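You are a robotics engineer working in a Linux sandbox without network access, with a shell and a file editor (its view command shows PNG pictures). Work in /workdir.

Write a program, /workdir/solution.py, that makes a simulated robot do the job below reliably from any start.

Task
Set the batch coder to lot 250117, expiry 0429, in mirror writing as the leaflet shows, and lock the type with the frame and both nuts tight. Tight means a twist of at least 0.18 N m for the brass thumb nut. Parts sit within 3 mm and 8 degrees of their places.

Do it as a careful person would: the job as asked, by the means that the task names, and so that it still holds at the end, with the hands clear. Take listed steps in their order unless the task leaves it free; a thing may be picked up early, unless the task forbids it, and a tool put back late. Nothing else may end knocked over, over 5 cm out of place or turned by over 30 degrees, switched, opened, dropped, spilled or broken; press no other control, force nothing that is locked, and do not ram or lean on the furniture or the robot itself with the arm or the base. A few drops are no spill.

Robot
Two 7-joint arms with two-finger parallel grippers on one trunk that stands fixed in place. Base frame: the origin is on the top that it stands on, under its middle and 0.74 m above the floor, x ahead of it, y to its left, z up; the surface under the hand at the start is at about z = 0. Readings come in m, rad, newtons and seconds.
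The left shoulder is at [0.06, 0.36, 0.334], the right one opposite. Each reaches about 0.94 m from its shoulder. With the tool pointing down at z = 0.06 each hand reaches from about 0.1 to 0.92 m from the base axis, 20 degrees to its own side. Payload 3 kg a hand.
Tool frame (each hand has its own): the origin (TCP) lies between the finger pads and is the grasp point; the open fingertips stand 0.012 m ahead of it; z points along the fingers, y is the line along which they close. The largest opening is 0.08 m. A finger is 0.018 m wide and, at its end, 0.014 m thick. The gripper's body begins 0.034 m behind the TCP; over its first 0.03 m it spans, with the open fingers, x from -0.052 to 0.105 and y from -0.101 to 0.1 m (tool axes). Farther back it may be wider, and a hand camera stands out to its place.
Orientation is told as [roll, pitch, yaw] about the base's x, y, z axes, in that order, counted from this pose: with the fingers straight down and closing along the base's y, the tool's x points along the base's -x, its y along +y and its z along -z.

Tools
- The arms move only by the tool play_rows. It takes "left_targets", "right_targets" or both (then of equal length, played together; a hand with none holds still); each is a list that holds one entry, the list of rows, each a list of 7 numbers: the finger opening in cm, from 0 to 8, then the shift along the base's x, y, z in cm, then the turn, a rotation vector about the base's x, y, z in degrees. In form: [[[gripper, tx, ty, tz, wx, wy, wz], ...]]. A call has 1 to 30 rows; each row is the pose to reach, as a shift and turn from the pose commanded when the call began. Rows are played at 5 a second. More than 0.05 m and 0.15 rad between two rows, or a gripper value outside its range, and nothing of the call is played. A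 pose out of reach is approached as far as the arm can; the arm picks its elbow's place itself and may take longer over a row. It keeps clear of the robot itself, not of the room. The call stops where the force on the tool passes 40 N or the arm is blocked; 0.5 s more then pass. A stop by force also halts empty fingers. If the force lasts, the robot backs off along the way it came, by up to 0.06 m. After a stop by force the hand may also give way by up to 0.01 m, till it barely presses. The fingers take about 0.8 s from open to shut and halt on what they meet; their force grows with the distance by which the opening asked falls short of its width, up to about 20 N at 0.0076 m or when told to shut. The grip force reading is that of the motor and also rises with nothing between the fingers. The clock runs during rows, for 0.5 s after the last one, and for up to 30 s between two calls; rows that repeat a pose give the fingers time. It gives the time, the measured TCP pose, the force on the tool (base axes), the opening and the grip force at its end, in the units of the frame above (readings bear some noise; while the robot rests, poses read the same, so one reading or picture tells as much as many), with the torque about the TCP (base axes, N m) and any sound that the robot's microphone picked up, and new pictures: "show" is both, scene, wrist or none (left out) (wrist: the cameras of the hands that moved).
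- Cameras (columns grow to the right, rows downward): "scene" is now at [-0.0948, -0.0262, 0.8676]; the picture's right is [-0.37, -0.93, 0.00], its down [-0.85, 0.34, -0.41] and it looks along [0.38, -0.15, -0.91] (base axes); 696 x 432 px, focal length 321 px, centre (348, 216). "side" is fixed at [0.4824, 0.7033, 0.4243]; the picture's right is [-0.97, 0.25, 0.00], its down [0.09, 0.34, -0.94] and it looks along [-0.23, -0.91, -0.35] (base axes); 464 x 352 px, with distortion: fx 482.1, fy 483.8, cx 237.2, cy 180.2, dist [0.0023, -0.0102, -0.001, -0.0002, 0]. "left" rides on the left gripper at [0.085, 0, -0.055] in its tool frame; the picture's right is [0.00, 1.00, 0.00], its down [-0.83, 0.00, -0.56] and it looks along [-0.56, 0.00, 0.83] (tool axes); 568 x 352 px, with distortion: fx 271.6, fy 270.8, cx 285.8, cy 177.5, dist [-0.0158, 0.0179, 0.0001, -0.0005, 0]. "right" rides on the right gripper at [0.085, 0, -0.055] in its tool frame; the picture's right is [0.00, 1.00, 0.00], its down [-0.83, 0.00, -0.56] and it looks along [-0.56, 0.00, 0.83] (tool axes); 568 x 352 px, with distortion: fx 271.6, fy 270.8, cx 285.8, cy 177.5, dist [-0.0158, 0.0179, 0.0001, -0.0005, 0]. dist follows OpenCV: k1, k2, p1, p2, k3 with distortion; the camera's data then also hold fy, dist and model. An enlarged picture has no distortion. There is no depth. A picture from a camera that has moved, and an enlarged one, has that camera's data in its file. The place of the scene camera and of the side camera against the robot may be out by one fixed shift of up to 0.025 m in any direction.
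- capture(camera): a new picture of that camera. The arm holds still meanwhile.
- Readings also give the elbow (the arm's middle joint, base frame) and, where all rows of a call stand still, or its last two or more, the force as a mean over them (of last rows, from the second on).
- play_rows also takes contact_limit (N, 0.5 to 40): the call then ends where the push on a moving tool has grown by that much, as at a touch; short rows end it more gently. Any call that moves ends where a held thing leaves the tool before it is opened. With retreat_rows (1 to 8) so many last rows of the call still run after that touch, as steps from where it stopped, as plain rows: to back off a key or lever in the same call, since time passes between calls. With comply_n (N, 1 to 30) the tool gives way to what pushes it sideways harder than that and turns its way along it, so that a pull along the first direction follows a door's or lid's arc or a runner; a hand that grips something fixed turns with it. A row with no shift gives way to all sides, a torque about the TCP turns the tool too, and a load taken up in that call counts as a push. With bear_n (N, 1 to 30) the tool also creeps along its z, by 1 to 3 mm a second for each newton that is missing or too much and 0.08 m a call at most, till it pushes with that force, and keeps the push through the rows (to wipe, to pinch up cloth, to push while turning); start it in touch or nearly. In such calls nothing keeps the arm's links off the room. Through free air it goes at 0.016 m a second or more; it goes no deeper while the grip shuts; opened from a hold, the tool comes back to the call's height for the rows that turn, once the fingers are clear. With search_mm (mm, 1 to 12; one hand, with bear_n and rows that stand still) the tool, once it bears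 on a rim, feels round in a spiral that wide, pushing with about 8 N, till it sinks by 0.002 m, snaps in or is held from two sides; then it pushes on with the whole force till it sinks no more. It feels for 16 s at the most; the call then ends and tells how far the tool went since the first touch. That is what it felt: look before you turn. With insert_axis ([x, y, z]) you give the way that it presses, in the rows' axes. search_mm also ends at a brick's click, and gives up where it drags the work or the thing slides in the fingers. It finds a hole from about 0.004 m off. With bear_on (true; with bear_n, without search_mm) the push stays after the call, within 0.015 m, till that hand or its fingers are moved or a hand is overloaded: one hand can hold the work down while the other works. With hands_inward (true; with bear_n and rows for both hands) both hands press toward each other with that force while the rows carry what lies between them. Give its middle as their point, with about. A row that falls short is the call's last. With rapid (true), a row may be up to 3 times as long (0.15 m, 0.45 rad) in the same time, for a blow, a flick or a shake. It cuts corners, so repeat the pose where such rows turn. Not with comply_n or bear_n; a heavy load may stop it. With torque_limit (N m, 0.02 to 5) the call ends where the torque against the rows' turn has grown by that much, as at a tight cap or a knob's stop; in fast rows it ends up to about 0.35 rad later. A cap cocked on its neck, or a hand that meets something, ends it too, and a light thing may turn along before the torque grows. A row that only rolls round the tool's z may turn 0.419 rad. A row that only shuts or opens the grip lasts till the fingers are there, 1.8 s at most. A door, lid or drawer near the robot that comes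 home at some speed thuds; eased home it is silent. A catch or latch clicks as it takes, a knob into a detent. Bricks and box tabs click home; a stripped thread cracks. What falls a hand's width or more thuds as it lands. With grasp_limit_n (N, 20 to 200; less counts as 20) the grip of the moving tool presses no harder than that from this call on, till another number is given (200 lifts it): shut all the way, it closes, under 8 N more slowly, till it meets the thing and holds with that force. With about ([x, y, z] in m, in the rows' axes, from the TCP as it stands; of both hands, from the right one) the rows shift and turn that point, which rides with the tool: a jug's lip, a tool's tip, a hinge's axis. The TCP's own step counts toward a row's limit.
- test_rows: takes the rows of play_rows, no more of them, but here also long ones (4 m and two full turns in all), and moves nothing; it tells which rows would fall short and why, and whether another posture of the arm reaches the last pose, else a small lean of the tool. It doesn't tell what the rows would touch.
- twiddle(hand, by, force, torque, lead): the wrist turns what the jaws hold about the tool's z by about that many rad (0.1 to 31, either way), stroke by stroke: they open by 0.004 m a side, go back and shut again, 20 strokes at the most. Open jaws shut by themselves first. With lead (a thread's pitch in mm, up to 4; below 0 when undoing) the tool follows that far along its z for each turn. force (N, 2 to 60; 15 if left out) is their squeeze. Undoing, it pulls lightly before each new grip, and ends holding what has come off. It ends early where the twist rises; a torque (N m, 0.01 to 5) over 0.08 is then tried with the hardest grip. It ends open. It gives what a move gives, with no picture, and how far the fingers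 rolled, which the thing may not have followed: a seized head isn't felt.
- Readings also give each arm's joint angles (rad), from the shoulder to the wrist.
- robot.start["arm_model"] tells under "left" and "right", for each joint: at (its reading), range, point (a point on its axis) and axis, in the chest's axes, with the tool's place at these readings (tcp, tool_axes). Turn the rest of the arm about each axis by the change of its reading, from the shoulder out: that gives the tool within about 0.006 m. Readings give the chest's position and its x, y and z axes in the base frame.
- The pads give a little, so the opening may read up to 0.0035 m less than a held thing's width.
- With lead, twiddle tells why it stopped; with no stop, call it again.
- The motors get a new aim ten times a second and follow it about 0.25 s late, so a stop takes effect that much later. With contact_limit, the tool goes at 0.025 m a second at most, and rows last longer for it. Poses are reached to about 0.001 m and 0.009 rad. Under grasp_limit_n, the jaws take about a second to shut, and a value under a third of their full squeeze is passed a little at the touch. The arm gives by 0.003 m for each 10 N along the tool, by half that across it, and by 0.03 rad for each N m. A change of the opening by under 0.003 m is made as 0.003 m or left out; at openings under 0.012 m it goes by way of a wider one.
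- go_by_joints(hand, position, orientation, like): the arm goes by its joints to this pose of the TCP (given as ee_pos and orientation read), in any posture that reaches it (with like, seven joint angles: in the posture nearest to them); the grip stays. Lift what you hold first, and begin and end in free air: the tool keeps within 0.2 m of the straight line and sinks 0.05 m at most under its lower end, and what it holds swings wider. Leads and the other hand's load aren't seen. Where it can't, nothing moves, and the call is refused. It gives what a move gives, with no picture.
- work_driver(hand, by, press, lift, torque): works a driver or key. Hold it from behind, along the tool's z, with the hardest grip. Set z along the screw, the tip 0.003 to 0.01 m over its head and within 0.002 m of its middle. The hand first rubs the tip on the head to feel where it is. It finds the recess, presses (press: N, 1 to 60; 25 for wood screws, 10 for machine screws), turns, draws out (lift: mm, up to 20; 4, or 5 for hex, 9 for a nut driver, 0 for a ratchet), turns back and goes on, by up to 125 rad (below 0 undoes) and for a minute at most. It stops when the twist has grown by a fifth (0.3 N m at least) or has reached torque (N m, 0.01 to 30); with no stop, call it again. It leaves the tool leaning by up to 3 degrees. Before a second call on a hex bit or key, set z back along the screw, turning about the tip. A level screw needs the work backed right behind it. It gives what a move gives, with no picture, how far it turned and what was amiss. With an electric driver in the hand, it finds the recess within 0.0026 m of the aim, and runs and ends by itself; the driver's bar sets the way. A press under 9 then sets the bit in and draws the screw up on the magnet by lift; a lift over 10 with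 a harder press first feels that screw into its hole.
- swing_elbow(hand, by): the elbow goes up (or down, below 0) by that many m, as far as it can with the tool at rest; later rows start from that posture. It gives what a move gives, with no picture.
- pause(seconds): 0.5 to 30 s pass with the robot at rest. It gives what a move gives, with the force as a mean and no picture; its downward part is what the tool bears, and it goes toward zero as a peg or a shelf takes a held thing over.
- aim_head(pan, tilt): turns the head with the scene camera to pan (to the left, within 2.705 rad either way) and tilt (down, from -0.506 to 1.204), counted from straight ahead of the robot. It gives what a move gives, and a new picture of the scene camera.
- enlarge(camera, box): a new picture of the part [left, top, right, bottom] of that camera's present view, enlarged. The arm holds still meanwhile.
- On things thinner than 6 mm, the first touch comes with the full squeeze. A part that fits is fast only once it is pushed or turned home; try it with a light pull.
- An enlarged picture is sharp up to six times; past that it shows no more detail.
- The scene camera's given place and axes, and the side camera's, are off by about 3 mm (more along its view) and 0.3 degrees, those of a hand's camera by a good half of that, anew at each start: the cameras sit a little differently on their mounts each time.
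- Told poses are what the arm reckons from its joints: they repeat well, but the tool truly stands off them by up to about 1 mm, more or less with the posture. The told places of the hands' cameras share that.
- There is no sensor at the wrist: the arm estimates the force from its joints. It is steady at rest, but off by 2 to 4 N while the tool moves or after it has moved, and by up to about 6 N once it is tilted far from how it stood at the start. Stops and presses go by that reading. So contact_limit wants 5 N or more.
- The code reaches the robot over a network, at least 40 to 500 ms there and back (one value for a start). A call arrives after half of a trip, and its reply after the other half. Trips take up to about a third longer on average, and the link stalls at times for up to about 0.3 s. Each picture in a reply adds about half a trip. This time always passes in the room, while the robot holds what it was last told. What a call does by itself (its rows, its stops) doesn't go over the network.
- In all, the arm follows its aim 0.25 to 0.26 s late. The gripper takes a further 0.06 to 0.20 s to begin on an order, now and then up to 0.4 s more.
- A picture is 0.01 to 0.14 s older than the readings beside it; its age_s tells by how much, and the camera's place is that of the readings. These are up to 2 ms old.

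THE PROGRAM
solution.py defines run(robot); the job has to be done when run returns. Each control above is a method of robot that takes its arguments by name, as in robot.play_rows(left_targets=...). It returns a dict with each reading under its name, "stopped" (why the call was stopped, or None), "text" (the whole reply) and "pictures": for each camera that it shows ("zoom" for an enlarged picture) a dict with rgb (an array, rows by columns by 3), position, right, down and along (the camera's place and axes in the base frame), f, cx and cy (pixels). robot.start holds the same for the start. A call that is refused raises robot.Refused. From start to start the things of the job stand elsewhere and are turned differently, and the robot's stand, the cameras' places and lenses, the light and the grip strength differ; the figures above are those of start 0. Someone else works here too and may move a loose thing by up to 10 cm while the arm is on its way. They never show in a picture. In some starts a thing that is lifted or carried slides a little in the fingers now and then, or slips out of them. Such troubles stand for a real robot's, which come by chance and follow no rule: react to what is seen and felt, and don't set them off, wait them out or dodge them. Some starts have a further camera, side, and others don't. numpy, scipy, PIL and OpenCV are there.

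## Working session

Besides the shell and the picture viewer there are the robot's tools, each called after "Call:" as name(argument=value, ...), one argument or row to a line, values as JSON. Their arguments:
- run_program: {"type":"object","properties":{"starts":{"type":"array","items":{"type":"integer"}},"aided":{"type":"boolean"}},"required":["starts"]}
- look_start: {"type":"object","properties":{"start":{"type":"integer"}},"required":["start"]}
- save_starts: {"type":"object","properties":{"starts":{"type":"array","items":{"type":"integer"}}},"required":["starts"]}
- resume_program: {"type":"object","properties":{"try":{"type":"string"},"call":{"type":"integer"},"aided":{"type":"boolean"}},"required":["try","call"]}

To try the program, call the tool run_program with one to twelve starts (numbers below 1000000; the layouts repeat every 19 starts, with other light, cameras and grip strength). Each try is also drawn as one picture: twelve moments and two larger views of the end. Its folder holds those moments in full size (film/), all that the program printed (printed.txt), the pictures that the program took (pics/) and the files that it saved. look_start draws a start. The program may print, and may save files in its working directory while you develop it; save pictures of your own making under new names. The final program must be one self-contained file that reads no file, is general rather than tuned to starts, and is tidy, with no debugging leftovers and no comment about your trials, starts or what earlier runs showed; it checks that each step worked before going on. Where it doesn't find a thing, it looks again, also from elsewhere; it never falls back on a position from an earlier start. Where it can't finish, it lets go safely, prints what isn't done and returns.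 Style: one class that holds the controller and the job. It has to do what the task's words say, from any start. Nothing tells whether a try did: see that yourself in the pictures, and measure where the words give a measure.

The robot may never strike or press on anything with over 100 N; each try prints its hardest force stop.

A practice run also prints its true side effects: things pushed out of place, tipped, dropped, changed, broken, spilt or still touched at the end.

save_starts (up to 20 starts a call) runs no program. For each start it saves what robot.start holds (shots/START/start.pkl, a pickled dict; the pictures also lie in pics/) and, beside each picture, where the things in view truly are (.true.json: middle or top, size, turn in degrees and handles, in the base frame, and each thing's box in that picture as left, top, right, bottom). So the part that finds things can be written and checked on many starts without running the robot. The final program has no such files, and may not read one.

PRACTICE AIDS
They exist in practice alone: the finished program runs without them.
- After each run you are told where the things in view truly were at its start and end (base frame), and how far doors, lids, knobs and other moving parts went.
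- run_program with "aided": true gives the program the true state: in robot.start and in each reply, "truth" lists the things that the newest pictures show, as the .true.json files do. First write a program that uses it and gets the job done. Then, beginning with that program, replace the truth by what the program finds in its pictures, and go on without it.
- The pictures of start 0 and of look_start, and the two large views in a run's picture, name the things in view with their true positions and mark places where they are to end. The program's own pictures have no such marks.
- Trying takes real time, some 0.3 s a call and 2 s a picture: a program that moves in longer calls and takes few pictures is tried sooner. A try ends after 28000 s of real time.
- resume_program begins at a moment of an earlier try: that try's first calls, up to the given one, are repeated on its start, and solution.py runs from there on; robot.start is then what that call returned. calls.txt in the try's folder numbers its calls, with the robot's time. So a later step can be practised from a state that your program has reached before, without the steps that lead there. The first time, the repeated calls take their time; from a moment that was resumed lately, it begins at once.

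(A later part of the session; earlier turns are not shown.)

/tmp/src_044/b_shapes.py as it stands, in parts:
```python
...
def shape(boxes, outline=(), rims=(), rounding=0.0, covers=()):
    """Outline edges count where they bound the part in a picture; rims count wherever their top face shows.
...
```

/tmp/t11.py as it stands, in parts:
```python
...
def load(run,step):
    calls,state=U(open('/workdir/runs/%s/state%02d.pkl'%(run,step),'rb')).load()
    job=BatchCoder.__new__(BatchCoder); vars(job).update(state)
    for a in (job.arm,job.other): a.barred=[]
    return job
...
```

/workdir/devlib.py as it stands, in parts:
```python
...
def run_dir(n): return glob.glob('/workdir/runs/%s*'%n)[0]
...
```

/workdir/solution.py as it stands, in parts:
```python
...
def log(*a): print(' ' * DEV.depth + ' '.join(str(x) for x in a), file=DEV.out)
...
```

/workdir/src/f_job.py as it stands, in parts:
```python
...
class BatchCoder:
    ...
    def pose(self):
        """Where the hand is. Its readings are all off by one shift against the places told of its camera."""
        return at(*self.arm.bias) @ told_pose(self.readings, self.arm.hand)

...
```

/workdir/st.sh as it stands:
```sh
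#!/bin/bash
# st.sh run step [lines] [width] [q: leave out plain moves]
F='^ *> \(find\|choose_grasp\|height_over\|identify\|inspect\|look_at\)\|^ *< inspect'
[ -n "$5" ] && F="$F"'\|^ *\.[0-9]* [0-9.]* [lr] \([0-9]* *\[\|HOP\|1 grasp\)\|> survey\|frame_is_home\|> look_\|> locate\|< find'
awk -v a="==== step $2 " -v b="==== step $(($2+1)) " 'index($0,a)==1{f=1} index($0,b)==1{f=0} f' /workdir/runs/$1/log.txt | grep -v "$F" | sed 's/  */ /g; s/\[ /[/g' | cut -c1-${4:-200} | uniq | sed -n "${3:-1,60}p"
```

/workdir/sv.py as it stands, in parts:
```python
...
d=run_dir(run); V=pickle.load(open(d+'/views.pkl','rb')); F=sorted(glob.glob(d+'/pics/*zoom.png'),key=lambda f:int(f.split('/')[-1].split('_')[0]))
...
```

```bash
cd /workdir; ls runs | tail -8; ./st.sh 045_start34 12 1,70 190 q
```

```text
043_start31
043_start49
044_start26
044_start30
045_start33
045_start34
045_start37
045_start38
==== step 12 the frame after call 780 cpu 242 22:51:24
 < choose_grasp <fit left H[433.8 -4.7 25.6] y-90.0 p-0.0 o70 c5.6>
< choose_grasp <fit left H[434.8 -4.7 26.3] y-90.1 p-0.0 o70 c5.6>
> pick <FRAME upright None [434.8 -19.7 19.8] y-90 z136 l0 g8 s1.00> <fit left H[434.8 -4.7 26.3] y-90.1 p-0.0 o70 c5.6>
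 .788 1120.7 l 8 contac=9 [435.2 -4. 25.4] [0.2 0.2 -90.2] F [-1.8, -2.1, -1.0] Tz 0.01 w 69.9 0.0 q3 0.1 q7 -41 
< pick True
X drop P[275.9 -60.2 72.5] y97.8 l0.2
> recover
 < choose_grasp <move left H[233.8 2.2 27.5] y7.5 p6.4 o41 c15.0>
< choose_grasp <move left H[235.6 2.2 27.7] y7.5 p5.9 o41 c15.0>
> pick <FRAME upright None [262.6 -61.4 28.5] y97 z-172 l36 g8 s0.97> <move left H[235.6 2.2 27.7] y7.5 p5.9 o41 c15.0>
 .833 1174.7 l 8 contac=9 [235.8 2.4 27.3] [0.3 5.9 7.7] F [-0.9, -1.6, -1.2] Tz 0.1 w 41.0 0.1 q3 0.4 q7 75 
< pick True
> put_down [P[315.5 -47.7 38. ] y97.4 l0.0] False
 .838 1181.1 l 4 contac=7 [423.2 287.4 22.7] [-0.1 42. -0.1] F [-2.9, -3.2, 0.7] Tz -0.13 w 32.4 35.1 q3 0.2 q7 8 
 > release 41.00 45
 < choose_grasp <fit left H[439. 220.4 21.3] y-90.0 p-0.0 o70 c1.9>
< choose_grasp <fit left H[438.9 221. 21.3] y-90.0 p0.0 o70 c1.9>
> pick <FRAME upright None [438.9 221. 12. ] y90 z-18 l0 g8 s2.00> <fit left H[438.9 221. 21.3] y-90.0 p0.0 o70 c1.9>
 .848 1191.9 l 7 contac=9 [439.2 221.6 20.5] [-0.2 0.1 -89.8] F [-0.9, -1.7, -0.6] Tz 0.05 w 70.2 0.1 q3 0.2 q7 -50 
< pick True
X drop P[260.7 -43.4 73. ] y97.2 l0.1
> recover
 < choose_grasp <move left H[230.9 19.9 27.7] y7.5 p7.2 o41 c15.0>
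< choose_grasp <move left H[232. 20. 27.3] y7.3 p6.8 o41 c15.0>
> pick <FRAME upright None [258.8 -43.6 28. ] y97 z-173 l35 g8 s0.98> <move left H[232. 20. 27.3] y7.3 p6.8 o41 c15.0>
 .895 1241.5 l 7 contac=9 [232.2 20.3 26.8] [-0.2 6.6 7.4] F [-0.6, -1.7, -1.5] Tz 0.06 w 41.0 0.1 q3 0.3 q7 59 
 ! RuntimeError('it slipped out of the fingers')
> recover
 < choose_grasp <move left H[247.6 14.9 40.9] y7.5 p16.8 o58 c15.0>
< choose_grasp <move left H[248.9 15.1 40.7] y7.3 p16.1 o58 c15.0>
> pick <FRAME upright None [246.1 -43.7 24.2] y97 z-173 l26 g8 s0.99> <move left H[248.9 15.1 40.7] y7.3 p16.1 o58 c15.0>
 .935 1280.5 l 8 contac=9 [249.2 15.1 40.3] [0. 16. 7.4] F [-1.4, -2.7, -0.5] Tz -0.04 w 57.5 0.1 q3 0.4 q7 46 
< pick True
> put_down [P[315.8 -47.8 38. ] y97.5 l0.0] False
 .940 1287.5 l 4 contac=7 [455.5 278.9 22.8] [0. 42.1 -0.1] F [-1.0, -1.6, -2.5] Tz -0.17 w 49.4 34.9 q3 0.1 q7 6 
 > release 58.00 45
 < choose_grasp <fit left H[439.2 220.4 21.3] y-90.0 p-0.0 o70 c1.9>
< choose_grasp <fit left H[438.8 220.7 21.3] y-90.1 p-0.0 o70 c1.9>
> pick <FRAME upright None [438.8 220.7 12. ] y90 z0 l0 g8 s2.00> <fit left H[438.8 220.7 21.3] y-90.1 p-0.0 o70 c1.9>
 .950 1298.4 l 8 contac=9 [439.5 221.3 20.9] [-0.1 0. -90.1] F [-1.8, -1.3, -0.8] Tz 0.21 w 70.2 0.1 q3 0.1 q7 -54 
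< pick True
> lower_frame P[0. 0. 6.] y0.0 l0.0
 held 955 FRAME P[411.8 -0.4 71.2] y97.5 l0.4 moved [-0.28 -0.02 -0.97 0.17 -0.1 -0.11] share 0.84
 fit 955 HOLDER P[316.5 -46.9 31.9] y97.4 l0.0 moved [0.77 -0.82 -0.07 0.01 0. -0.04] share 0.76
 ! RuntimeError('the arm strayed')
> recover
 ! RuntimeError('the arm strayed')
> recover
 > put_down
 .962 1310.9 l 4 contac=7 [439.9 146. 23.2] [0. 0.2 -90. ] F [-1.4, -2.0, -2.2] Tz 0.01 w 57.0 35.3 q3 0.2 q7 -43 
 > release 70.00 45
 < identify <on its wide side None [313.3 -89. 14.5] y150 z-149 l90 g8.00827 s1.26>
 < choose_grasp <fit left H[439.4 145.5 21.3] y-90.1 p0.0 o70 c1.9>
< choose_grasp <fit left H[439.9 145.1 21.3] y-90.0 p0.0 o70 c1.9>
> pick <FRAME upright None [439.9 145.1 12.2] y90 z-7 l0 g8 s1.00> <fit left H[439.9 145.1 21.3] y-90.0 p0.0 o70 c1.9>
 .1001 1350.7 l 8 contac=9 [439.9 145.3 20.5] [-0.1 0.1 -90. ] F [-1.3, -0.6, -0.6] Tz 0.0 w 69.9 0.1 q3 0.2 q7 -44 
< pick True
> lower_frame P[0. 0. 6.] y0.0 l0.0
 held 1006 FRAME P[412.6 0.4 71.7] y97.4 l0.2 moved [0.12 -0.03 -0.55 0.13 0.01 0. ] share 0.84
 fit 1006 HOLDER P[316.4 -47.2 32. ] y97.5 l0.0 moved [0.4 -0.9 -0.05 0. 0.01 -0.09] share 0.91
 ! RuntimeError('the arm strayed')
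X FAILED STEP
```

```bash
cd /workdir; ./st.sh 045_start37 14 1,70 170 q
```

```text
==== step 14 nut 2 after call 857 cpu 62 22:56:52
> start_nut [69. 0. 0.]
 < choose_grasp <fit left H[339.1 45.6 24.1] y-90.0 p0.0 o37 c0.7>
 < identify <NUT upright None [339.5 46.1 13.7] y0 z-84 l1 g8.01984 s1.40>
 < choose_grasp <fit left H[339.5 46.1 24.2] y-90.0 p0.0 o37 c0.7>
 > pick <NUT upright None [339.5 46.1 13.7] y0 z-84 l1 g8.01984 s1.40> <fit left H[339.5 46.1 24.2] y-90.0 p0.0 o37 c0.7>
 .865 1198.6 l 7 contac=9 [339.8 46.3 23.7] [-0.2 -0.1 -90. ] F [0.2, -0.4, -0.4] Tz 0.03 w 37.4 0.0 q3 0.1 q7 -32 
 < pick True
 X drop P[330.9 -96.3 88. ] y-83.2 l0.0
 ! RuntimeError('X dropped')
> recover
 < identify <NUT upright None [331. -84.9 38.5] y-3 z30 l27 g32 s1.03>
> start_nut [69. 0. 0.]
 < choose_grasp <move left H[331.6 -81.8 61. ] y-60.0 p-24.0 o36 c39.3>
 < identify <on its narrow side None [332.5 -72.6 18.5] y-124 z146 l98 g8.01814 s1.09>
 < identify <NUT on its head None [331.8 -85.4 37.5] y-0 z12 l180 g32 s1.13>
 < identify <on its wide side None [344.6 -99.9 40. ] y-82 z-57 l88 g32 s1.33>
 < identify <NUT upright None [333.1 -73.9 13.5] y0 z-2 l1 g8.01814 s1.15>
 < identify <NUT on its head None [333.1 -72.5 13.5] y-0 z-176 l179 g8.01814 s1.13>
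 < identify <on its narrow side None [333.3 -70.9 18.4] y-133 z137 l97 g8.01814 s1.11>
 < identify <on its narrow side None [332.1 -78.8 21. ] y108 z10 l104 g8.01814 s1.08>
 < identify <on its narrow side None [332.8 -72.4 18.4] y-123 z146 l98 g8.01814 s1.13>
 < identify <NUT on its head None [331.9 -85.3 37.5] y-0 z3 l180 g32 s1.17>
 < identify <on its narrow side None [340.3 -99.7 48.6] y161 z71 l98 g38 s1.25>
 ! RuntimeError('none is to be seen that the hands can get at')
> recover
 < identify <upright 8 [278.2 -221. 20.3] y-95 z10 l0 g8.01889 s1.67>
 < identify <upright 3 [339. -176.6 20.3] y-90 z176 l0 g8.01889 s1.60>
 < identify <NUT on its head None [333.2 -72.4 13.5] y-0 z-179 l180 g8.01889 s1.11>
> start_nut [69. 0. 0.]
 < identify <NUT on its head None [331.9 -85.3 37.5] y-0 z10 l180 g32 s1.13>
 < choose_grasp <tilt left H[331.9 -89.6 51.1] y-90.0 p46.0 o30 c18.6>
 < identify <on its narrow side None [331.7 -97. 48.6] y43 z-47 l98 g38 s1.14>
 < choose_grasp <tilt right H[339.8 -105.5 64.7] y-46.6 p54.0 o25 c5.2>
 < identify <NUT on its head None [332.2 -85.3 37.5] y-0 z1 l180 g32 s1.13>
 < choose_grasp <tilt left H[332.2 -89.6 51.1] y-90.0 p46.0 o30 c18.0>
 < identify <on its narrow side None [331.8 -97.1 48.5] y-141 z129 l98 g38 s1.10>
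 < choose_grasp <tilt left H[324.6 -88.4 65.1] y129.4 p46.0 o25 c5.0>
 < identify <on its wide side None [346.5 -112.3 38.5] y-106 z-61 l89 g32 s1.17>
 < choose_grasp <tilt right H[352. -122.2 53.5] y-60.9 p46.0 o27 c7.2>
 < identify <NUT on its head None [333.5 -72.5 13.5] y-0 z-174 l179 g8.01889 s1.13>
 < identify <NUT on its head None [332. -86.4 37.7] y0 z-39 l180 g32 s1.21>
 < choose_grasp <tilt left H[332. -90.8 51.1] y-90.0 p46.0 o30 c18.6>
 < identify <upright None [334. -103.9 44.7] y43 z-57 l0 g32 s1.18>
 < choose_grasp <fit left H[334. -103.9 64. ] y-136.5 p0.0 o34 c3.1>
 < identify <on its wide side None [318.6 -108.7 39.8] y-41 z-20 l89 g32 s1.01>
 < choose_grasp <move left H[316.5 -114.4 52.8] y-109.7 p0.0 o30 c13.3>
 < identify <NUT upright None [333.1 -73.9 13.5] y-0 z1 l1 g8.01889 s1.12>
 < identify <on its narrow side None [332.5 -72.3 18.4] y-125 z145 l98 g8.01889 s1.12>
 ! TimeoutError('step too long')
X FAILED STEP
```

```bash
cd /workdir; ./st.sh 045_start34 12 1,400 190 | grep -n -B8 "arm strayed" | cut -c1-200 | head -60; ls runs/045_start34 | head -30
```

```text
142- .952 1300.8 l 1 [438.7 221.9 55.6] [0. 0. -90.1] F [-1.3, -1.2, -2.6] Tz -0.13 w 57.0 34.7 q3 0.2 q7 -58 
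143-< pick True
144-> lower_frame P[0. 0. 6.] y0.0 l0.0
145- .954 1303.1 l 7 [411.9 0. 80.4] [-0.1 0.1 -82.5] F [-1.5, -1.9, -2.0] Tz 0.14 w 57.0 35.0 q3 0.4 q7 -24 
146- held 955 FRAME P[411.8 -0.4 71.2] y97.5 l0.4 moved [-0.28 -0.02 -0.97 0.17 -0.1 -0.11] share 0.84
147- fit 955 HOLDER P[316.5 -46.9 31.9] y97.4 l0.0 moved [0.77 -0.82 -0.07 0.01 0. -0.04] share 0.76
148- .956 1304.5 l 3 [316.5 -46.3 81.9] [0. 0.1 -82.5] F [-0.9, -1.1, -1.9] Tz 0.0 w 57.0 35.0 q3 0.4 q7 -11 
149- .957 1305.3 l 1 [321.9 -47.4 74.7] [0.3 -0.8 -82.1] F [5.2, -3.5, 8.4] Tz 0.14 w 57.0 35.3 q3 0.4 q7 -10 
150: ! RuntimeError('the arm strayed')
151-> recover
152- .958 1306.1 l 1 [316.6 -46.1 83.1] [0.1 -0.2 -82.4] F [0.1, 0.1, -2.2] Tz 0.03 w 57.0 34.5 q3 0.4 q7 -11 
153: ! RuntimeError('the arm strayed')
--
187- .1003 1353.2 l 1 [439.4 145.4 56.3] [0.1 0. -90.1] F [-0.6, -1.6, -1.8] Tz -0.02 w 57.0 34.5 q3 0.3 q7 -47 
188-< pick True
189-> lower_frame P[0. 0. 6.] y0.0 l0.0
190- .1005 1355.2 l 6 [412.8 0.5 80.4] [0.2 -0.1 -82.6] F [-0.7, -1.4, -3.0] Tz 0.12 w 57.0 34.8 q3 0.4 q7 -25 
191- held 1006 FRAME P[412.6 0.4 71.7] y97.4 l0.2 moved [0.12 -0.03 -0.55 0.13 0.01 0. ] share 0.84
192- fit 1006 HOLDER P[316.4 -47.2 32. ] y97.5 l0.0 moved [0.4 -0.9 -0.05 0. 0.01 -0.09] share 0.91
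193- .1007 1356.6 l 3 [315.9 -46.3 81.3] [0.2 -0.1 -82.6] F [-1.8, -1.9, -2.5] Tz -0.06 w 57.0 35.0 q3 0.4 q7 -11 
194- .1008 1357.4 l 1 [318.6 -48.9 76. ] [0.2 -0.7 -82.7] F [-1.6, 2.3, 23.5] Tz -0.02 w 57.0 35.5 q3 0.4 q7 -11 
195: ! RuntimeError('the arm strayed')
calls.txt
film
film.png
joints.pkl
log.txt
pics
printed.txt
solution.py
state01.pkl
state02.pkl
state03.pkl
state04.pkl
state05.pkl
state06.pkl
state07.pkl
state08.pkl
state09.pkl
state10.pkl
state11.pkl
state12.pkl
state13.pkl
state14.pkl
state15.pkl
views.pkl
```

```bash
cd /workdir; for f in runs/*/log.txt; do grep -n -B2 "slipped out" $f | grep "^[0-9]*- *\.[0-9]" | sed 's/  */ /g' | cut -c1-130 | sed "s|^|$(basename $(dirname $f)) |"; done | head -80
```

```text
035_start19 303- .218 287.0 r 28 [326. -98.7 93.3] [ 0.1 -0.1 15.4] F [-0.8, 1.6, 0.5] Tz -0.1 w 0.0 13.6 q3 0.2 q7 31 row 21 (right hand): th
035_start47 174- .127 186.9 r 17 [476.9 1.4 92.4] [ 0.1 20. 168.8] F [3.2, -0.9, 0.5] Tz 0.1 w 0.0 33.3 q3 -0.4 q7 -97 row 7 (right hand): the
037_start47 103- .82 112.3 l 3 [ 434.8 -120.5 68.4] [ -0.1 0. -90.2] F [1.3, -0.8, -0.2] Tz -0.02 w 0.0 33.3 q3 0.4 q7 -23 row 1 (left hand): 
038_start36 643- .441 580.6 r 21 [ 382.6 -116.4 145.7] [ -0.3 24.4 136.5] F [-1.6, -2.0, -0.1] Tz 0.15 w 0.0 17.0 q3 0.3 q7 -56 row 6 (right h
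039_start21 787- .525 785.6 l 18 [337. -69.1 92.8] [ 0.2 -0.1 -154.7] F [1.3, -2.3, 2.3] Tz 0.11 w 0.0 25.6 q3 0.3 q7 -87 row 8 (left hand): t
039_start27 283- .211 230.8 r 30 [ 338.3 -232.9 93.2] [ 0.2 15.2 20.2] F [-1.7, 0.1, -1.3] Tz -0.08 w 0.0 19.4 q3 0.2 q7 2 row 14 (right hand)
041_start40 575- .402 471.9 l 3 [286. 440.8 145. ] [-0.1 46. 41.3] F [0.9, -0.4, -1.4] Tz -0.28 w 16.4 25.1 q3 -0.0 q7 7 
041_start40 576- .403 475.0 l HOP hand=left [419.4 284.9 139.7] [ 0.3 -12.4 -56.5] F [0.4, 0.6, -1.5] Tz 0.01 w 0.0 18.2 q3 0.1 q7 -74 eft han
042_start24 590- .427 541.8 l 9 [ 391.2 -118.4 81.9] [ -0.1 0.2 -88.9] F [-2.0, 2.3, 1.3] Tz -0.1 w 0.0 30.9 q3 0.5 q7 -15 row 9 (left hand): 
043_start49 332- .275 312.5 l 12 [449.5 127.9 91.3] [-0.2 0.2 53.9] F [0.8, 0.7, -1.4] Tz 0.2 w 0.0 21.1 q3 0.0 q7 85 row 10 (left hand): the 
045_start34 928- .896 1242.5 l 1 grasp_=50 [232. 20.3 26.7] [0.3 6.8 7.4] F [-0.4, -2.0, -2.0] Tz 0.01 w 32.4 34.6 q3 0.3 q7 59 
045_start34 929- .897 1243.5 l 1 [212. 17.8 55.2] [-0.1 6.7 7.2] F [-1.6, -2.2, -2.0] Tz 0.0 w 0.0 20.7 q3 0.3 q7 60 row 1 (left hand): the he
045_start34 1081- .1038 1388.3 r 10 [495. -27.6 85.4] [ 0.1 0.3 -14.7] F [0.4, -0.2, -0.9] Tz 0.22 w 39.2 0.1 q3 -0.2 q7 44 
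045_start37 779- .622 811.7 l 8 [432.5 132.6 91.5] [ 0.1 -0.1 -90.5] F [-0.1, 0.7, 0.2] Tz 0.04 w 4.1 0.1 q3 -0.1 q7 -61 row 4 (left hand): th
```

```bash
cd /workdir; cat dev_tail.py; cat x6.py; cat sv.py; cat devlib.py | head -60; cat /tmp/t11.py
```

```text
# ================================================================ DEV
import pickle, time, os, sys, traceback
np.set_printoptions(precision=2, suppress=True, linewidth=200)
DEV = Record(out=None, calls=0, began=0, depth=0, views=[], step=0, cfg=__CFG__, truth=[], joints=[])
PARTS = dict(TYPE=TYPE, NUT=NUT, FRAME=FRAME, TRAYS=TRAYS, LEAFLET=LEAFLET)
def pname(p): return ([k for k, v in PARTS.items() if v is p] + ['HOLDER'])[0]
def log(*a): print(' ' * DEV.depth + ' '.join(str(x) for x in a), file=DEV.out)
def fmt(x):
    if isinstance(x, np.ndarray) and x.shape == (4, 4):
        if x[2, 2] < -0.3: return 'H%s y%.1f p%.1f' % (place(x).round(1), wrap(yaw_of(x)), np.degrees(np.arctan2(x[2, 0], -x[2, 2])))
        return 'P%s y%.1f l%.1f' % (place(x).round(1), heading(x[:3, 0]), lean(x))
    if isinstance(x, np.ndarray): return str(x.round(1)) if x.size < 7 else 'arr'
    if isinstance(x, Record):
        d = vars(x)
        if 'stance' in d: return '<%s %s %s g%g s%.2f>' % (('' if x.part is TYPE else pname(x.part) + ' ') + x.stance, x.figure, '-' if x.pose is None else '%s y%.0f z%.0f l%.0f' % (middle(x.part, x.pose).round(1), heading(x.pose[:3, 0]), heading(x.pose[:3, 2]), lean(x.pose)), x.ground, d.get('score', 0))
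        if 'use' in d: return '<%s %s %s o%.0f c%.1f>' % (x.use, d['arm'].hand if 'arm' in d else '', fmt(x.pose), x.opening, x.cost)
        if 'boxes' in d: return pname(x)
        if 'hand' in d: return x.hand
        if 'smooth' in d: return 'view%d' % x.n
        return 'rec'
    if isinstance(x, (list, tuple)): return '[%s]' % ','.join(map(fmt, x)) if len(x) < 3 else '[..]'
    if isinstance(x, float): return '%.2f' % x
    return getattr(x, '__name__', None) or str(x)
class Spy:
    def __init__(s, r): s.r = r; s.start = r.start; s.Refused = r.Refused
    def __getattr__(s, name):
        def call(**kw):
            try: res = getattr(s.r, name)(**kw)
            except s.r.Refused as e:
                log('.refused', name, str(e)[:150]); raise
            DEV.calls += 1
            if DEV.calls - DEV.began > DEV.cfg.get('most', 330): raise TimeoutError('step too long')
            if res.get('truth'): DEV.truth = res['truth']
            if name in ('play_rows', 'go_by_joints', 'swing_elbow'):
                h = DEV.job.arm.hand; rows = kw.get(h + '_targets', [[]])[0]
                extra = [l[:150] for l in res['text'].split('\n') if not l.startswith(('t:', 'left_', 'right_', 'chest', 'head', 'stopped in', 'truth', 'left joints allow', 'right joints allow', 'hardest press', 'stops so far', 'the left tool went', 'the right tool went'))]
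                log('.%d' % DEV.calls, res['t'], h[0], len(rows) if rows else 'HOP', ' '.join('%s=%s' % (k[:6], v) for k, v in kw.items() if not isinstance(v, list)), np.array(res[h + '_ee_pos']) * 1000, np.degrees(res[h + '_orientation']).round(1), 'F', res[h + '_ft_force'], 'Tz', round(res[h + '_ft_torque'][2], 3), 'w', round(res[h + '_width'] * 1000, 1), res[h + '_grasp_force'], 'q3 %.1f q7 %.0f' % (res[h + '_joint angles'][2], np.degrees(res[h + '_joint angles'][6])), 'UNSOUND%.0f' % lw if (lw := leeway(DEV.job.arm, np.array(res[h + '_joint angles']))) < 0 else '', (res['stopped'] or '')[10:110], extra or '')
            if 'left_joint angles' in res: DEV.joints.append((DEV.calls, name, DEV.job.arm.hand, {k: v for k, v in res.items() if k.startswith(('left_', 'right_'))}, kw))
            if name == 'test_rows' and res['text'] != 'every row is in reach': log('.test', res['text'][28:230].replace('the arm would meet','').replace('reaches the last pose',''))
            return res
        return call
def traced(name):
    inner = getattr(BatchCoder, name)
    def outer(self, *a, **k):
        if name == 'go':
            r = inner(self, *a, **k)
            if not r: log('!go failed', *map(fmt, a))
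            return r
        log('>', name, *map(fmt, a)); DEV.depth += 1
        try: r = inner(self, *a, **k)
        except Exception as e:
            log('!', repr(e)[:200]); raise
        finally: DEV.depth -= 1
        if r is not None: log('<', name, fmt(r))
        return r
    setattr(BatchCoder, name, outer)
for _n in 'go find_bench calibrate survey identify find inspect choose_grasp pick put_down release look_at_work look_at_nut tighten wiggle frame_is_home lower_frame recover start_nut screw_nut locate_frame locate_holder height_over look_over'.split():
    if hasattr(BatchCoder, _n): traced(_n)
_look = BatchCoder.look
def look_(self, points=None):
    v = _look(self, points); v.n = DEV.calls; v.fits = []
    DEV.views.append(Record(**{k: x for k, x in vars(v).items() if k != 'smooth'})); DEV.views[-1].truth = DEV.truth
    return v
BatchCoder.look = look_
_fit = fit
def fit(views, part, guess, *a, **k):
    pose, share = _fit(views, part, guess, *a, **k)
    if len(views) == 1 and sys._getframe(1).f_code.co_name not in ('examine', '<listcomp>', '<genexpr>', 'fit_from'):
        log('fit', views[0].n, pname(part), fmt(pose), 'moved', six(inverse(guess) @ pose), 'share %.2f' % share); views[0].fits.append((pname(part), pose))
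    return pose, share
_refit = refit_held
def refit_held(view, part, guess, alike):
    pose, share = _refit(view, part, guess, alike)
    log('held', view.n, pname(part), fmt(pose), 'moved', six(inverse(guess) @ pose), 'share %.2f' % share); view.fits.append((pname(part), pose))
    return pose, share
_read = read_figure
def read_figure(view, pose, *a):
    r = _read(view, pose, *a)
    if a: log('read', view.n, r[0], '%.2f' % r[1], 'flip' if r[2][:3, 1] @ pose[:3, 1] < 0 else '')
    return r
class P(pickle.Pickler):
    def persistent_id(s, o): return next((k for k, v in PARTS.items() if v is o), None)
class U(pickle.Unpickler):
    def persistent_load(s, k): return PARTS[k]
_attempt = BatchCoder.attempt
def attempt_(self, name, step, *a):
    DEV.step += 1; cfg = DEV.cfg
    if DEV.step < cfg.get('step', 0): return True
    if DEV.step == cfg.get('step'):
        DEV.calls, state = U(open('/workdir/runs/%s/state%02d.pkl' % (cfg['run'], DEV.step), 'rb')).load()
        vars(self).update(state); self.readings = self.robot.start if 'left_ee_pos' in self.robot.start else state['readings']
    if DEV.step > cfg.get('last', 99): return True
    P(open('state%02d.pkl' % DEV.step, 'wb')).dump((DEV.calls, {k: ({a: b for a, b in v.items() if a != 'pictures'} if k == 'readings' else v) for k, v in vars(self).items() if k != 'robot'}))
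    DEV.began = DEV.calls
    log('==== step', DEV.step, name, 'after call', DEV.calls, 'cpu %.0f' % time.process_time(), time.strftime('%T'))
    r = _attempt(self, name, step, *a)
    if DEV.step == 1 and self.frame:
        log('holder', fmt(self.holder), 'board', fmt(self.board), 'leaflet', fmt(self.leaflet), 'frame', fmt(self.frame), [six(a.camera.error) for a in (self.arm, self.other)])
        for t in self.things: log('  have', fmt(t))
    return r
BatchCoder.attempt = attempt_
def run(robot):
    DEV.out = open('log.txt', 'w', buffering=1)
    if 'step' in DEV.cfg:
        DEV.job = BatchCoder.__new__(BatchCoder); DEV.job.robot = Spy(robot)
    else: DEV.job = BatchCoder(Spy(robot))
    try: DEV.job.run()
    except Exception: log(traceback.format_exc()); print(traceback.format_exc()[-900:])
    finally: pickle.dump(DEV.views, open('views.pkl', 'wb')); pickle.dump(DEV.joints, open('joints.pkl', 'wb'))
DEV.rng=None
DEV.drops={8:1,11:1,12:2,13:1,14:2}
def drop(self,seat,z,span):
    if DEV.rng is None: DEV.rng=np.random.default_rng(int(abs(self.holder[1,3])*100))
    if not DEV.drops.get(DEV.step): return
    DEV.drops[DEV.step]-=1
    off=DEV.rng.uniform(-1,1,2)*span
    self.travel([self.hand_for(at(*off,z)@seat)])
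    log('X drop',fmt(self.pose()@self.held.pose))
    w=self.width(); self.held=None; self.grip(w+8); self.play([self.aim]*5)
    raise RuntimeError('X dropped')
_bring=BatchCoder.bring
def bring(self,seat,high,low,points):
    drop(self,seat,45 if self.held.thing.part is TYPE else 28,35)
    return _bring(self,seat,high,low,points)
BatchCoder.bring=bring
_lower=BatchCoder.lower_frame
def lower(self,seat):
    drop(self,seat,35,np.array([35,60]))
    return _lower(self,seat)
BatchCoder.lower_frame=lower
_att=BatchCoder.attempt
def att(self,*a):
    try: r=_att(self,*a)
    except TimeoutError: r=False
    if not r:
        log('X FAILED STEP'); print('failed',a[0]); DEV.began=DEV.calls
        try: self.let_go()
        except Exception: pass
    return True
BatchCoder.attempt=att
# sv.py run cols scale n1 n2 ... : montage of views with fits drawn
import sys; from devlib import *; from mont import mont
run=sys.argv[1]; ims=[]
d=run_dir(run); V=pickle.load(open(d+'/views.pkl','rb')); F=sorted(glob.glob(d+'/pics/*zoom.png'),key=lambda f:int(f.split('/')[-1].split('_')[0]))
for n in sys.argv[4:]:
    plain=n.endswith('p'); n=int(n.rstrip('p'))
    k=[v.n for v in V].index(n); v=V[k]; v.rgb=cv2.imread(F[k-len(V)])[:,:,::-1].copy()
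    P=dict(PARTS,HOLDER=holder_with([]))
    im=draw(v,[] if plain else [(P[a],b) for a,b in v.fits],scale=float(sys.argv[3])); cv2.putText(im,str(n),(4,16),0,.6,(0,255,255),2); ims.append(im)
mont(ims,'v/m.png',int(sys.argv[2]))
import sys, pickle, json, glob
_src=''.join(open(f).read() for f in sorted(glob.glob('/workdir/src/*.py')))
exec(compile(_src,'lib','exec'))
np.set_printoptions(precision=2,suppress=True,linewidth=170)
PARTS = dict(TYPE=TYPE, NUT=NUT, FRAME=FRAME, TRAYS=TRAYS, LEAFLET=LEAFLET)
def mkview(p,corr=np.eye(4),blockers=()):
    v=lens_of(p); v.told=v.pose; v.pose=v.pose@corr; v.rgb=p['rgb']; v.smooth=cv2.GaussianBlur(np.float32(p['rgb']),(0,0),0.7); v.blockers=list(blockers); return v
def draw(view,items,blockers=(),scale=1):
    im=cv2.resize(np.ascontiguousarray(view.rgb[:,:,::-1]),None,fx=scale,fy=scale,interpolation=cv2.INTER_CUBIC)
    for part,pose in items:
        pt,_,_=visible_edges(view,part,pose,blockers)
        for u in project(view,pt): cv2.circle(im,tuple(int(round(x*16)) for x in (u+.5)*scale-.5),12,(0,0,255) if part is not TYPE else (0,255,0),-1,cv2.LINE_AA,4)
    return np.ascontiguousarray(im[::-1,::-1])
def truth_pose(t,z): return at(t['centre'][0]*1000,t['centre'][1]*1000,z)@turn(Z,t['yaw'])
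class U(pickle.Unpickler):
    def persistent_load(s, k): return PARTS[k]
def run_dir(n): return glob.glob('/workdir/runs/%s*'%n)[0]
def load_view(run,n):
    d=run_dir(run); v=[v for v in pickle.load(open(d+'/views.pkl','rb')) if v.n==n][0]
    allv=[x.n for x in pickle.load(open(d+'/views.pkl','rb'))]
    f=sorted(glob.glob(d+'/pics/*zoom.png'),key=lambda f:int(f.split('/')[-1].split('_')[0]))[allv.index(n)]
    v.rgb=cv2.imread(f)[:,:,::-1].copy(); v.smooth=cv2.GaussianBlur(np.float32(v.rgb),(0,0),0.7); return v
import sys,time; sys.path.insert(0,'/workdir')
from devlib import *
def load(run,step):
    calls,state=U(open('/workdir/runs/%s/state%02d.pkl'%(run,step),'rb')).load()
    job=BatchCoder.__new__(BatchCoder); vars(job).update(state)
    for a in (job.arm,job.other): a.barred=[]
    return job
if __name__=='__main__':
  job=load('035_start39',11)
  arm=job.other; print(arm.hand)
  for z in (53,70,98,145,200):
    pose=hand_pose((254.5,105.9,z),-90)
    swing, turned = np.radians(-arm.side * azimuth(arm, pose)), np.radians(twist(arm, pose))
    for swivel in (0, 0.4, -0.4, 0.8, -0.8):
        joints = reach(arm, np.array([swing - swivel, 0, swivel, 2.2, 0, 1.1, turned]), pose, free=np.arange(7) != 2)
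        print(z,swivel,joints,leeway(arm,joints), leeway(arm, reach(arm, joints, raised(pose, HIGH_WAY))))
  print(arm.span)
  print(place(job.holder), [ (t.figure,middle(t.part,t.pose)) for t in job.things])
```

```bash
cd /workdir; ./st.sh 045_start33 14 1,60 170 q; echo; ./st.sh 045_start34 11 1,50 170 q
```

```text
==== step 14 nut 2 after call 822 cpu 87 22:58:03
> start_nut [69. 0. 0.]
 < choose_grasp <fit right H[407.7 -141.2 23.9] y75.0 p0.0 o39 c0.9>
 < identify <NUT upright None [407.2 -141.4 14.1] y0 z96 l1 g8.00929 s1.38>
 < choose_grasp <fit right H[407.2 -141.4 24.6] y75.0 p0.0 o39 c0.3>
 > pick <NUT upright None [407.2 -141.4 14.1] y0 z96 l1 g8.00929 s1.38> <fit right H[407.2 -141.4 24.6] y75.0 p0.0 o39 c0.3>
 .832 1240.0 r 8 contac=9 [407.2 -141.5 25.7] [0. 0.2 75. ] F [-1.5, -0.2, 1.0] Tz 0.08 w 39.3 0.0 q3 -0.0 q7 -46 
 < pick True
 X drop P[321.6 -76.2 88.9] y98.8 l0.2
 ! RuntimeError('X dropped')
> recover
 < identify <on its wide side None [313.9 -61.8 14.6] y-169 z85 l90 g8.00676 s1.09>
> start_nut [69. 0. 0.]
 < identify <on its wide side None [333.5 64.6 15. ] y178 z180 l88 g8.00676 s1.15>
 < identify <on its narrow side None [318.4 -57.3 18.6] y-39 z-129 l98 g8.00676 s1.17>
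 < identify <NUT upright None [311. -98.8 13.5] y0 z-72 l0 g8.00676 s0.97>
 < identify <on its narrow side None [325. -62.6 18.8] y-7 z-97 l97 g8.00676 s1.07>
 < identify <NUT on its wide side None [318.5 -72.8 51.4] y91 z-154 l103 g38 s1.00>
 < identify <on its wide side None [303.1 -89.5 44.5] y-1 z90 l90 g38 s1.10>
 < choose_grasp <tilt left H[313.8 -75.7 61.5] y-147.7 p46.0 o33 c16.8>
 < identify <on its narrow side None [341.3 -65.5 24. ] y165 z-108 l72 g8.00676 s1.03>
 < identify <NUT on its wide side None [316. -55.8 20.8] y-50 z141 l90 g8.00676 s1.16>
 < identify <NUT on its wide side None [318.5 -73. 51.4] y91 z-154 l103 g38 s0.99>
 < identify <on its head None [343.5 -93.9 50.5] y-180 z146 l175 g38 s0.96>
 < identify <on its head None [298.2 27.6 50.7] y-180 z174 l176 g38 s1.04>
 < identify <NUT on its wide side None [316.9 -56. 20.7] y-41 z-41 l89 g8.00676 s1.08>
 < choose_grasp <tilt left H[313.7 -75.8 61.5] y-147.8 p46.0 o33 c16.8>
 < identify <on its wide side None [333.7 -67.6 14.9] y-63 z-11 l89 g8.00676 s1.00>
 < identify <on its head None [316.5 -59.8 20.5] y133 z126 l179 g8.00676 s0.99>
 < identify <on its narrow side None [295.5 61. 18.3] y-180 z91 l98 g8.00676 s1.23>
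 < identify <NUT upright None [343.8 -77.6 13.8] y-0 z45 l0 g8.00676 s0.98>
 < identify <on its wide side None [320.6 -74.7 45.5] y-10 z-14 l89 g38 s1.01>
 < choose_grasp <move right H[319.1 -80.5 51.5] y75.7 p0.0 o37 c8.0>
 < identify <on its narrow side None [320.6 -72.4 42.4] y-24 z-114 l97 g32 s1.04>
 < choose_grasp <tilt left H[315.7 -83.2 58.8] y-113.9 p54.0 o26 c7.2>
 < identify <on its narrow side None [319.5 -68.9 42.6] y-51 z-141 l98 g32 s0.98>
 < identify <on its wide side None [303.1 -89.6 44.5] y-12 z90 l90 g38 s1.10>
 < choose_grasp <move right H[303.2 -101.1 51.3] y79.3 p0.0 o38 c11.1>
 < identify <on its wide side None [303. -89.8 44.5] y-86 z90 l90 g38 s1.08>
 < identify <on its wide side None [335.7 46. 44.4] y150 z0 l90 g38 s1.12>
 < choose_grasp <tilt left H[347.2 47.9 54.7] y22.2 p54.0 o47 c5.1>
 ! RuntimeError('it could not be brought into a good hold')
> recover
> start_nut [69. 0. 0.]
 < identify <on its wide side 7 [336.4 43.5 38.5] y-172 z-90 l90 g32 s1.13>
 < choose_grasp <tilt left H[337.9 33. 53.4] y-67.7 p40.0 o40 c19.6>
 < identify <NUT upright None [323.8 -73.9 13.6] y0 z-57 l1 g8.01239 s1.12>
 < identify <on its narrow side None [325.6 -69.8 19.1] y56 z-34 l95 g8.01239 s1.01>
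 < identify <on its narrow side None [301.1 -97.8 52.8] y-5 z-97 l126 g38 s1.01>
 < identify <on its wide side None [316.5 -74.7 38.3] y79 z-16 l90 g32 s1.18>
 < choose_grasp <move left H[316.5 -74.7 52.1] y-106.4 p0.0 o30 c10.8>
 < identify <on its wide side None [299.8 -67.4 14.6] y-101 z74 l91 g8.01239 s1.15>
 < identify <on its wide side None [315.6 -84.5 38.4] y53 z-92 l91 g32 s0.96>
 < choose_grasp <tilt left H[315.3 -95.8 53.4] y-91.7 p46.0 o27 c8.7>
 ! TimeoutError('step too long')
X FAILED STEP

==== step 11 type 10, a 9 after call 357 cpu 32 22:34:55
 < choose_grasp <fit left H[211.7 -132.4 36.7] y-176.9 p0.0 o34 c0.8>
 < identify <upright 9 [212.9 -131.5 20. ] y3 z-157 l0 g8.0119 s1.62>
< choose_grasp <fit left H[212.9 -131.5 36.5] y-177.1 p0.0 o34 c0.8>
> pick <upright 9 [212.9 -131.5 20. ] y3 z-157 l0 g8.0119 s1.62> <fit left H[212.9 -131.5 36.5] y-177.1 p0.0 o34 c0.8>
 .365 454.1 l 7 contac=9 [212.5 -131.3 35.8] [0.1 0.1 -177. ] F [-0.8, -0.2, 0.0] Tz 0.09 w 34.0 0.1 q3 0.4 q7 -84 
< pick True
X drop P[323. -52.8 69.4] y97.1 l0.1
> recover
 < identify <on its wide side None [311.7 -46.5 38.5] y130 z6 l90 g32 s1.09>
 < identify <on its wide side None [311.8 -46.7 38.5] y-91 z8 l90 g32 s1.07>
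 < identify <on its wide side None [311.3 -46. 38.5] y128 z-5 l90 g32 s1.25>
 < identify <on its wide side None [310.7 -46.1 38.5] y-141 z-5 l90 g32 s1.29>
 < identify <on its wide side None [318.3 -46.3 38.5] y-109 z-174 l90 g32 s1.08>
 < identify <NUT on its wide side None [316.5 -36.7 20.6] y-39 z-38 l90 g8.00356 s1.08>
 < identify <on its wide side None [311.3 -46. 38.5] y119 z-5 l90 g32 s1.25>
 < identify <on its wide side None [313.4 -46.4 38.5] y114 z9 l90 g32 s1.04>
 < identify <on its wide side None [319. -46.5 38.6] y-112 z178 l90 g32 s1.18>
 < identify <on its wide side None [313.4 -46.4 38.6] y-83 z7 l90 g32 s1.09>
 < identify <on its wide side None [312.8 -46.7 38.5] y-109 z7 l90 g32 s1.07>
 < identify <on its wide side None [318.9 -45.9 38.5] y-115 z-175 l90 g32 s1.08>
 < identify <on its wide side None [318.4 -46. 38.5] y-115 z-172 l90 g32 s1.11>
 < identify <on its wide side None [318.1 -46.7 38.5] y-128 z175 l90 g32 s1.30>
 < identify <on its wide side None [317.9 -46.1 38.5] y167 z-176 l90 g32 s1.12>
 < identify <on its wide side None [311.7 -46.7 38.5] y-94 z7 l90 g32 s1.07>
> recover
 < identify <on its wide side None [311.4 -46.4 38.5] y-159 z7 l90 g32 s1.10>
 < identify <on its wide side None [311.2 -46.1 38.5] y111 z-6 l90 g32 s1.22>
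 < identify <on its wide side None [311.7 -46.1 38.7] y-104 z-5 l90 g32 s1.24>
 < identify <on its wide side None [317.8 -46.6 38.6] y-120 z175 l90 g32 s1.29>
 ! TimeoutError('step too long')
X FAILED STEP
```

```bash
cd /workdir; python3 - <<'E'
import pickle,sys
sys.path.insert(0,'/workdir')
from devlib import *
for r,lo,hi in (('045_start33',0,0),('045_start37',866,960),('045_start34',0,0)):
    V=pickle.load(open(run_dir(r)+'/views.pkl','rb'))
    import re
    steps=[l.strip() for l in open(run_dir(r)+'/log.txt') if l.startswith('====')]
    print(r,[s.split('after call ')[1].split()[0] for s in steps])
E
grep -n "X drop" runs/045_start3[347]/log.txt
```

```text
045_start33 ['0', '73', '99', '120', '143', '186', '207', '246', '346', '390', '411', '516', '681', '822', '1245']
045_start37 ['0', '73', '95', '118', '139', '160', '181', '204', '355', '378', '401', '507', '728', '857', '1280']
045_start34 ['0', '76', '100', '121', '142', '163', '186', '224', '310', '331', '357', '780', '1009', '1226', '1649']
runs/045_start33/log.txt:363:X drop P[306.6 -45.   69.8] y-89.9 l0.1
runs/045_start33/log.txt:587:X drop P[289.  -19.1  68.8] y-90.2 l0.3
runs/045_start33/log.txt:712:X drop P[335.9 -19.1  73.9] y-90.4 l0.2
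runs/045_start33/log.txt:760:X drop P[327.  -50.4  73.5] y-89.9 l0.1
runs/045_start33/log.txt:992: X drop P[308.9  49.1  88.4] y-10.0 l0.3
runs/045_start33/log.txt:995: ! RuntimeError('X dropped')
runs/045_start33/log.txt:1189: X drop P[321.6 -76.2  88.9] y98.8 l0.2
runs/045_start33/log.txt:1192: ! RuntimeError('X dropped')
runs/045_start34/log.txt:338:X drop P[354.3 -14.8  69.7] y-82.7 l0.0
runs/045_start34/log.txt:509:X drop P[323.  -52.8  69.4] y97.1 l0.1
runs/045_start34/log.txt:832:X drop P[275.9 -60.2  72.5] y97.8 l0.2
runs/045_start34/log.txt:892:X drop P[260.7 -43.4  73. ] y97.2 l0.1
runs/045_start34/log.txt:1125: X drop P[ 301.3 -115.3   88.8] y177.3 l0.1
runs/045_start34/log.txt:1128: ! RuntimeError('X dropped')
runs/045_start37/log.txt:309:X drop P[312.  -79.1  69. ] y-91.6 l0.1
runs/045_start37/log.txt:559:X drop P[274.1 -24.   68.6] y-91.3 l0.2
runs/045_start37/log.txt:682:X drop P[336.8 -50.7  72.8] y-91.5 l0.1
runs/045_start37/log.txt:720:X drop P[257.5 -32.9  73.3] y-91.2 l0.3
runs/045_start37/log.txt:1056: X drop P[338.1  45.2  88.2] y-11.5 l0.2
runs/045_start37/log.txt:1059: ! RuntimeError('X dropped')
runs/045_start37/log.txt:1232: X drop P[330.9 -96.3  88. ] y-83.2 l0.0
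runs/045_start37/log.txt:1235: ! RuntimeError('X dropped')
```

```bash
cd /workdir; python3 - <<'E'
import pickle,sys
sys.path.insert(0,'/workdir')
from devlib import *
for r,lo,hi in (('045_start33',836,920),('045_start37',870,940),('045_start34',370,440)):
    V=pickle.load(open(run_dir(r)+'/views.pkl','rb'))
    print(r,[(v.n,int(v.focal[0]),int(v.pose[2,3])) for v in V if lo<v.n<hi])
E
```

```text
045_start33 [(843, 269, 366), (846, 269, 365), (851, 269, 366), (854, 269, 364), (857, 269, 365), (858, 1597, 365), (861, 269, 364), (866, 269, 366), (867, 1597, 366), (868, 1602, 366), (869, 1599, 366), (870, 1621, 366), (873, 269, 365), (874, 1604, 365), (875, 1604, 365), (876, 1604, 365), (877, 1604, 365), (878, 1604, 365), (881, 1623, 140), (882, 269, 140), (885, 269, 366), (886, 1599, 366), (887, 1602, 366), (888, 1613, 366), (889, 1621, 366), (892, 269, 365), (893, 1604, 365), (894, 1633, 365), (895, 1604, 365), (900, 269, 365), (901, 1595, 365), (904, 269, 363), (907, 1318, 139), (908, 269, 139), (911, 1608, 143), (912, 269, 143), (915, 1318, 139), (916, 269, 139), (919, 269, 365)]
045_start37 [(876, 269, 365), (879, 269, 363), (887, 269, 365), (890, 269, 363), (893, 269, 365), (896, 269, 363), (897, 1612, 363), (902, 269, 364), (905, 269, 364), (908, 1530, 162), (909, 269, 162), (912, 269, 365), (915, 269, 363), (920, 269, 365), (923, 269, 363), (924, 1604, 363), (927, 1582, 143), (928, 269, 143), (931, 269, 365), (934, 269, 363), (935, 1613, 363)]
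045_start34 [(376, 269, 365), (379, 269, 364), (384, 269, 366), (387, 269, 365), (390, 269, 366), (391, 1599, 366), (394, 269, 365), (399, 269, 366), (402, 269, 364), (405, 1338, 162), (406, 269, 162), (409, 269, 365), (412, 269, 364), (417, 269, 366), (418, 1599, 366), (421, 269, 365), (424, 1336, 164), (425, 269, 164), (428, 269, 366), (429, 1613, 366), (432, 269, 364), (437, 269, 366)]
```

```bash
cd /workdir; python3 sv.py 045_start33 2 1 907p 908p && cp v/m.png v/a1.png; python3 sv.py 045_start37 2 1 908p 927p && cp v/m.png v/a2.png; python3 sv.py 045_start34 2 1 405p 424p && cp v/m.png v/a3.png; python3 - <<'E'
import cv2,numpy as np
ims=[cv2.imread('/workdir/v/a%d.png'%k) for k in (1,2,3)]
w=max(i.shape[1] for i in ims)
cv2.imwrite('/workdir/v/m.png',np.vstack([np.pad(i,((0,0),(0,w-i.shape[1]),(0,0))) for i in ims]))
E
```

```text
(no output)
```

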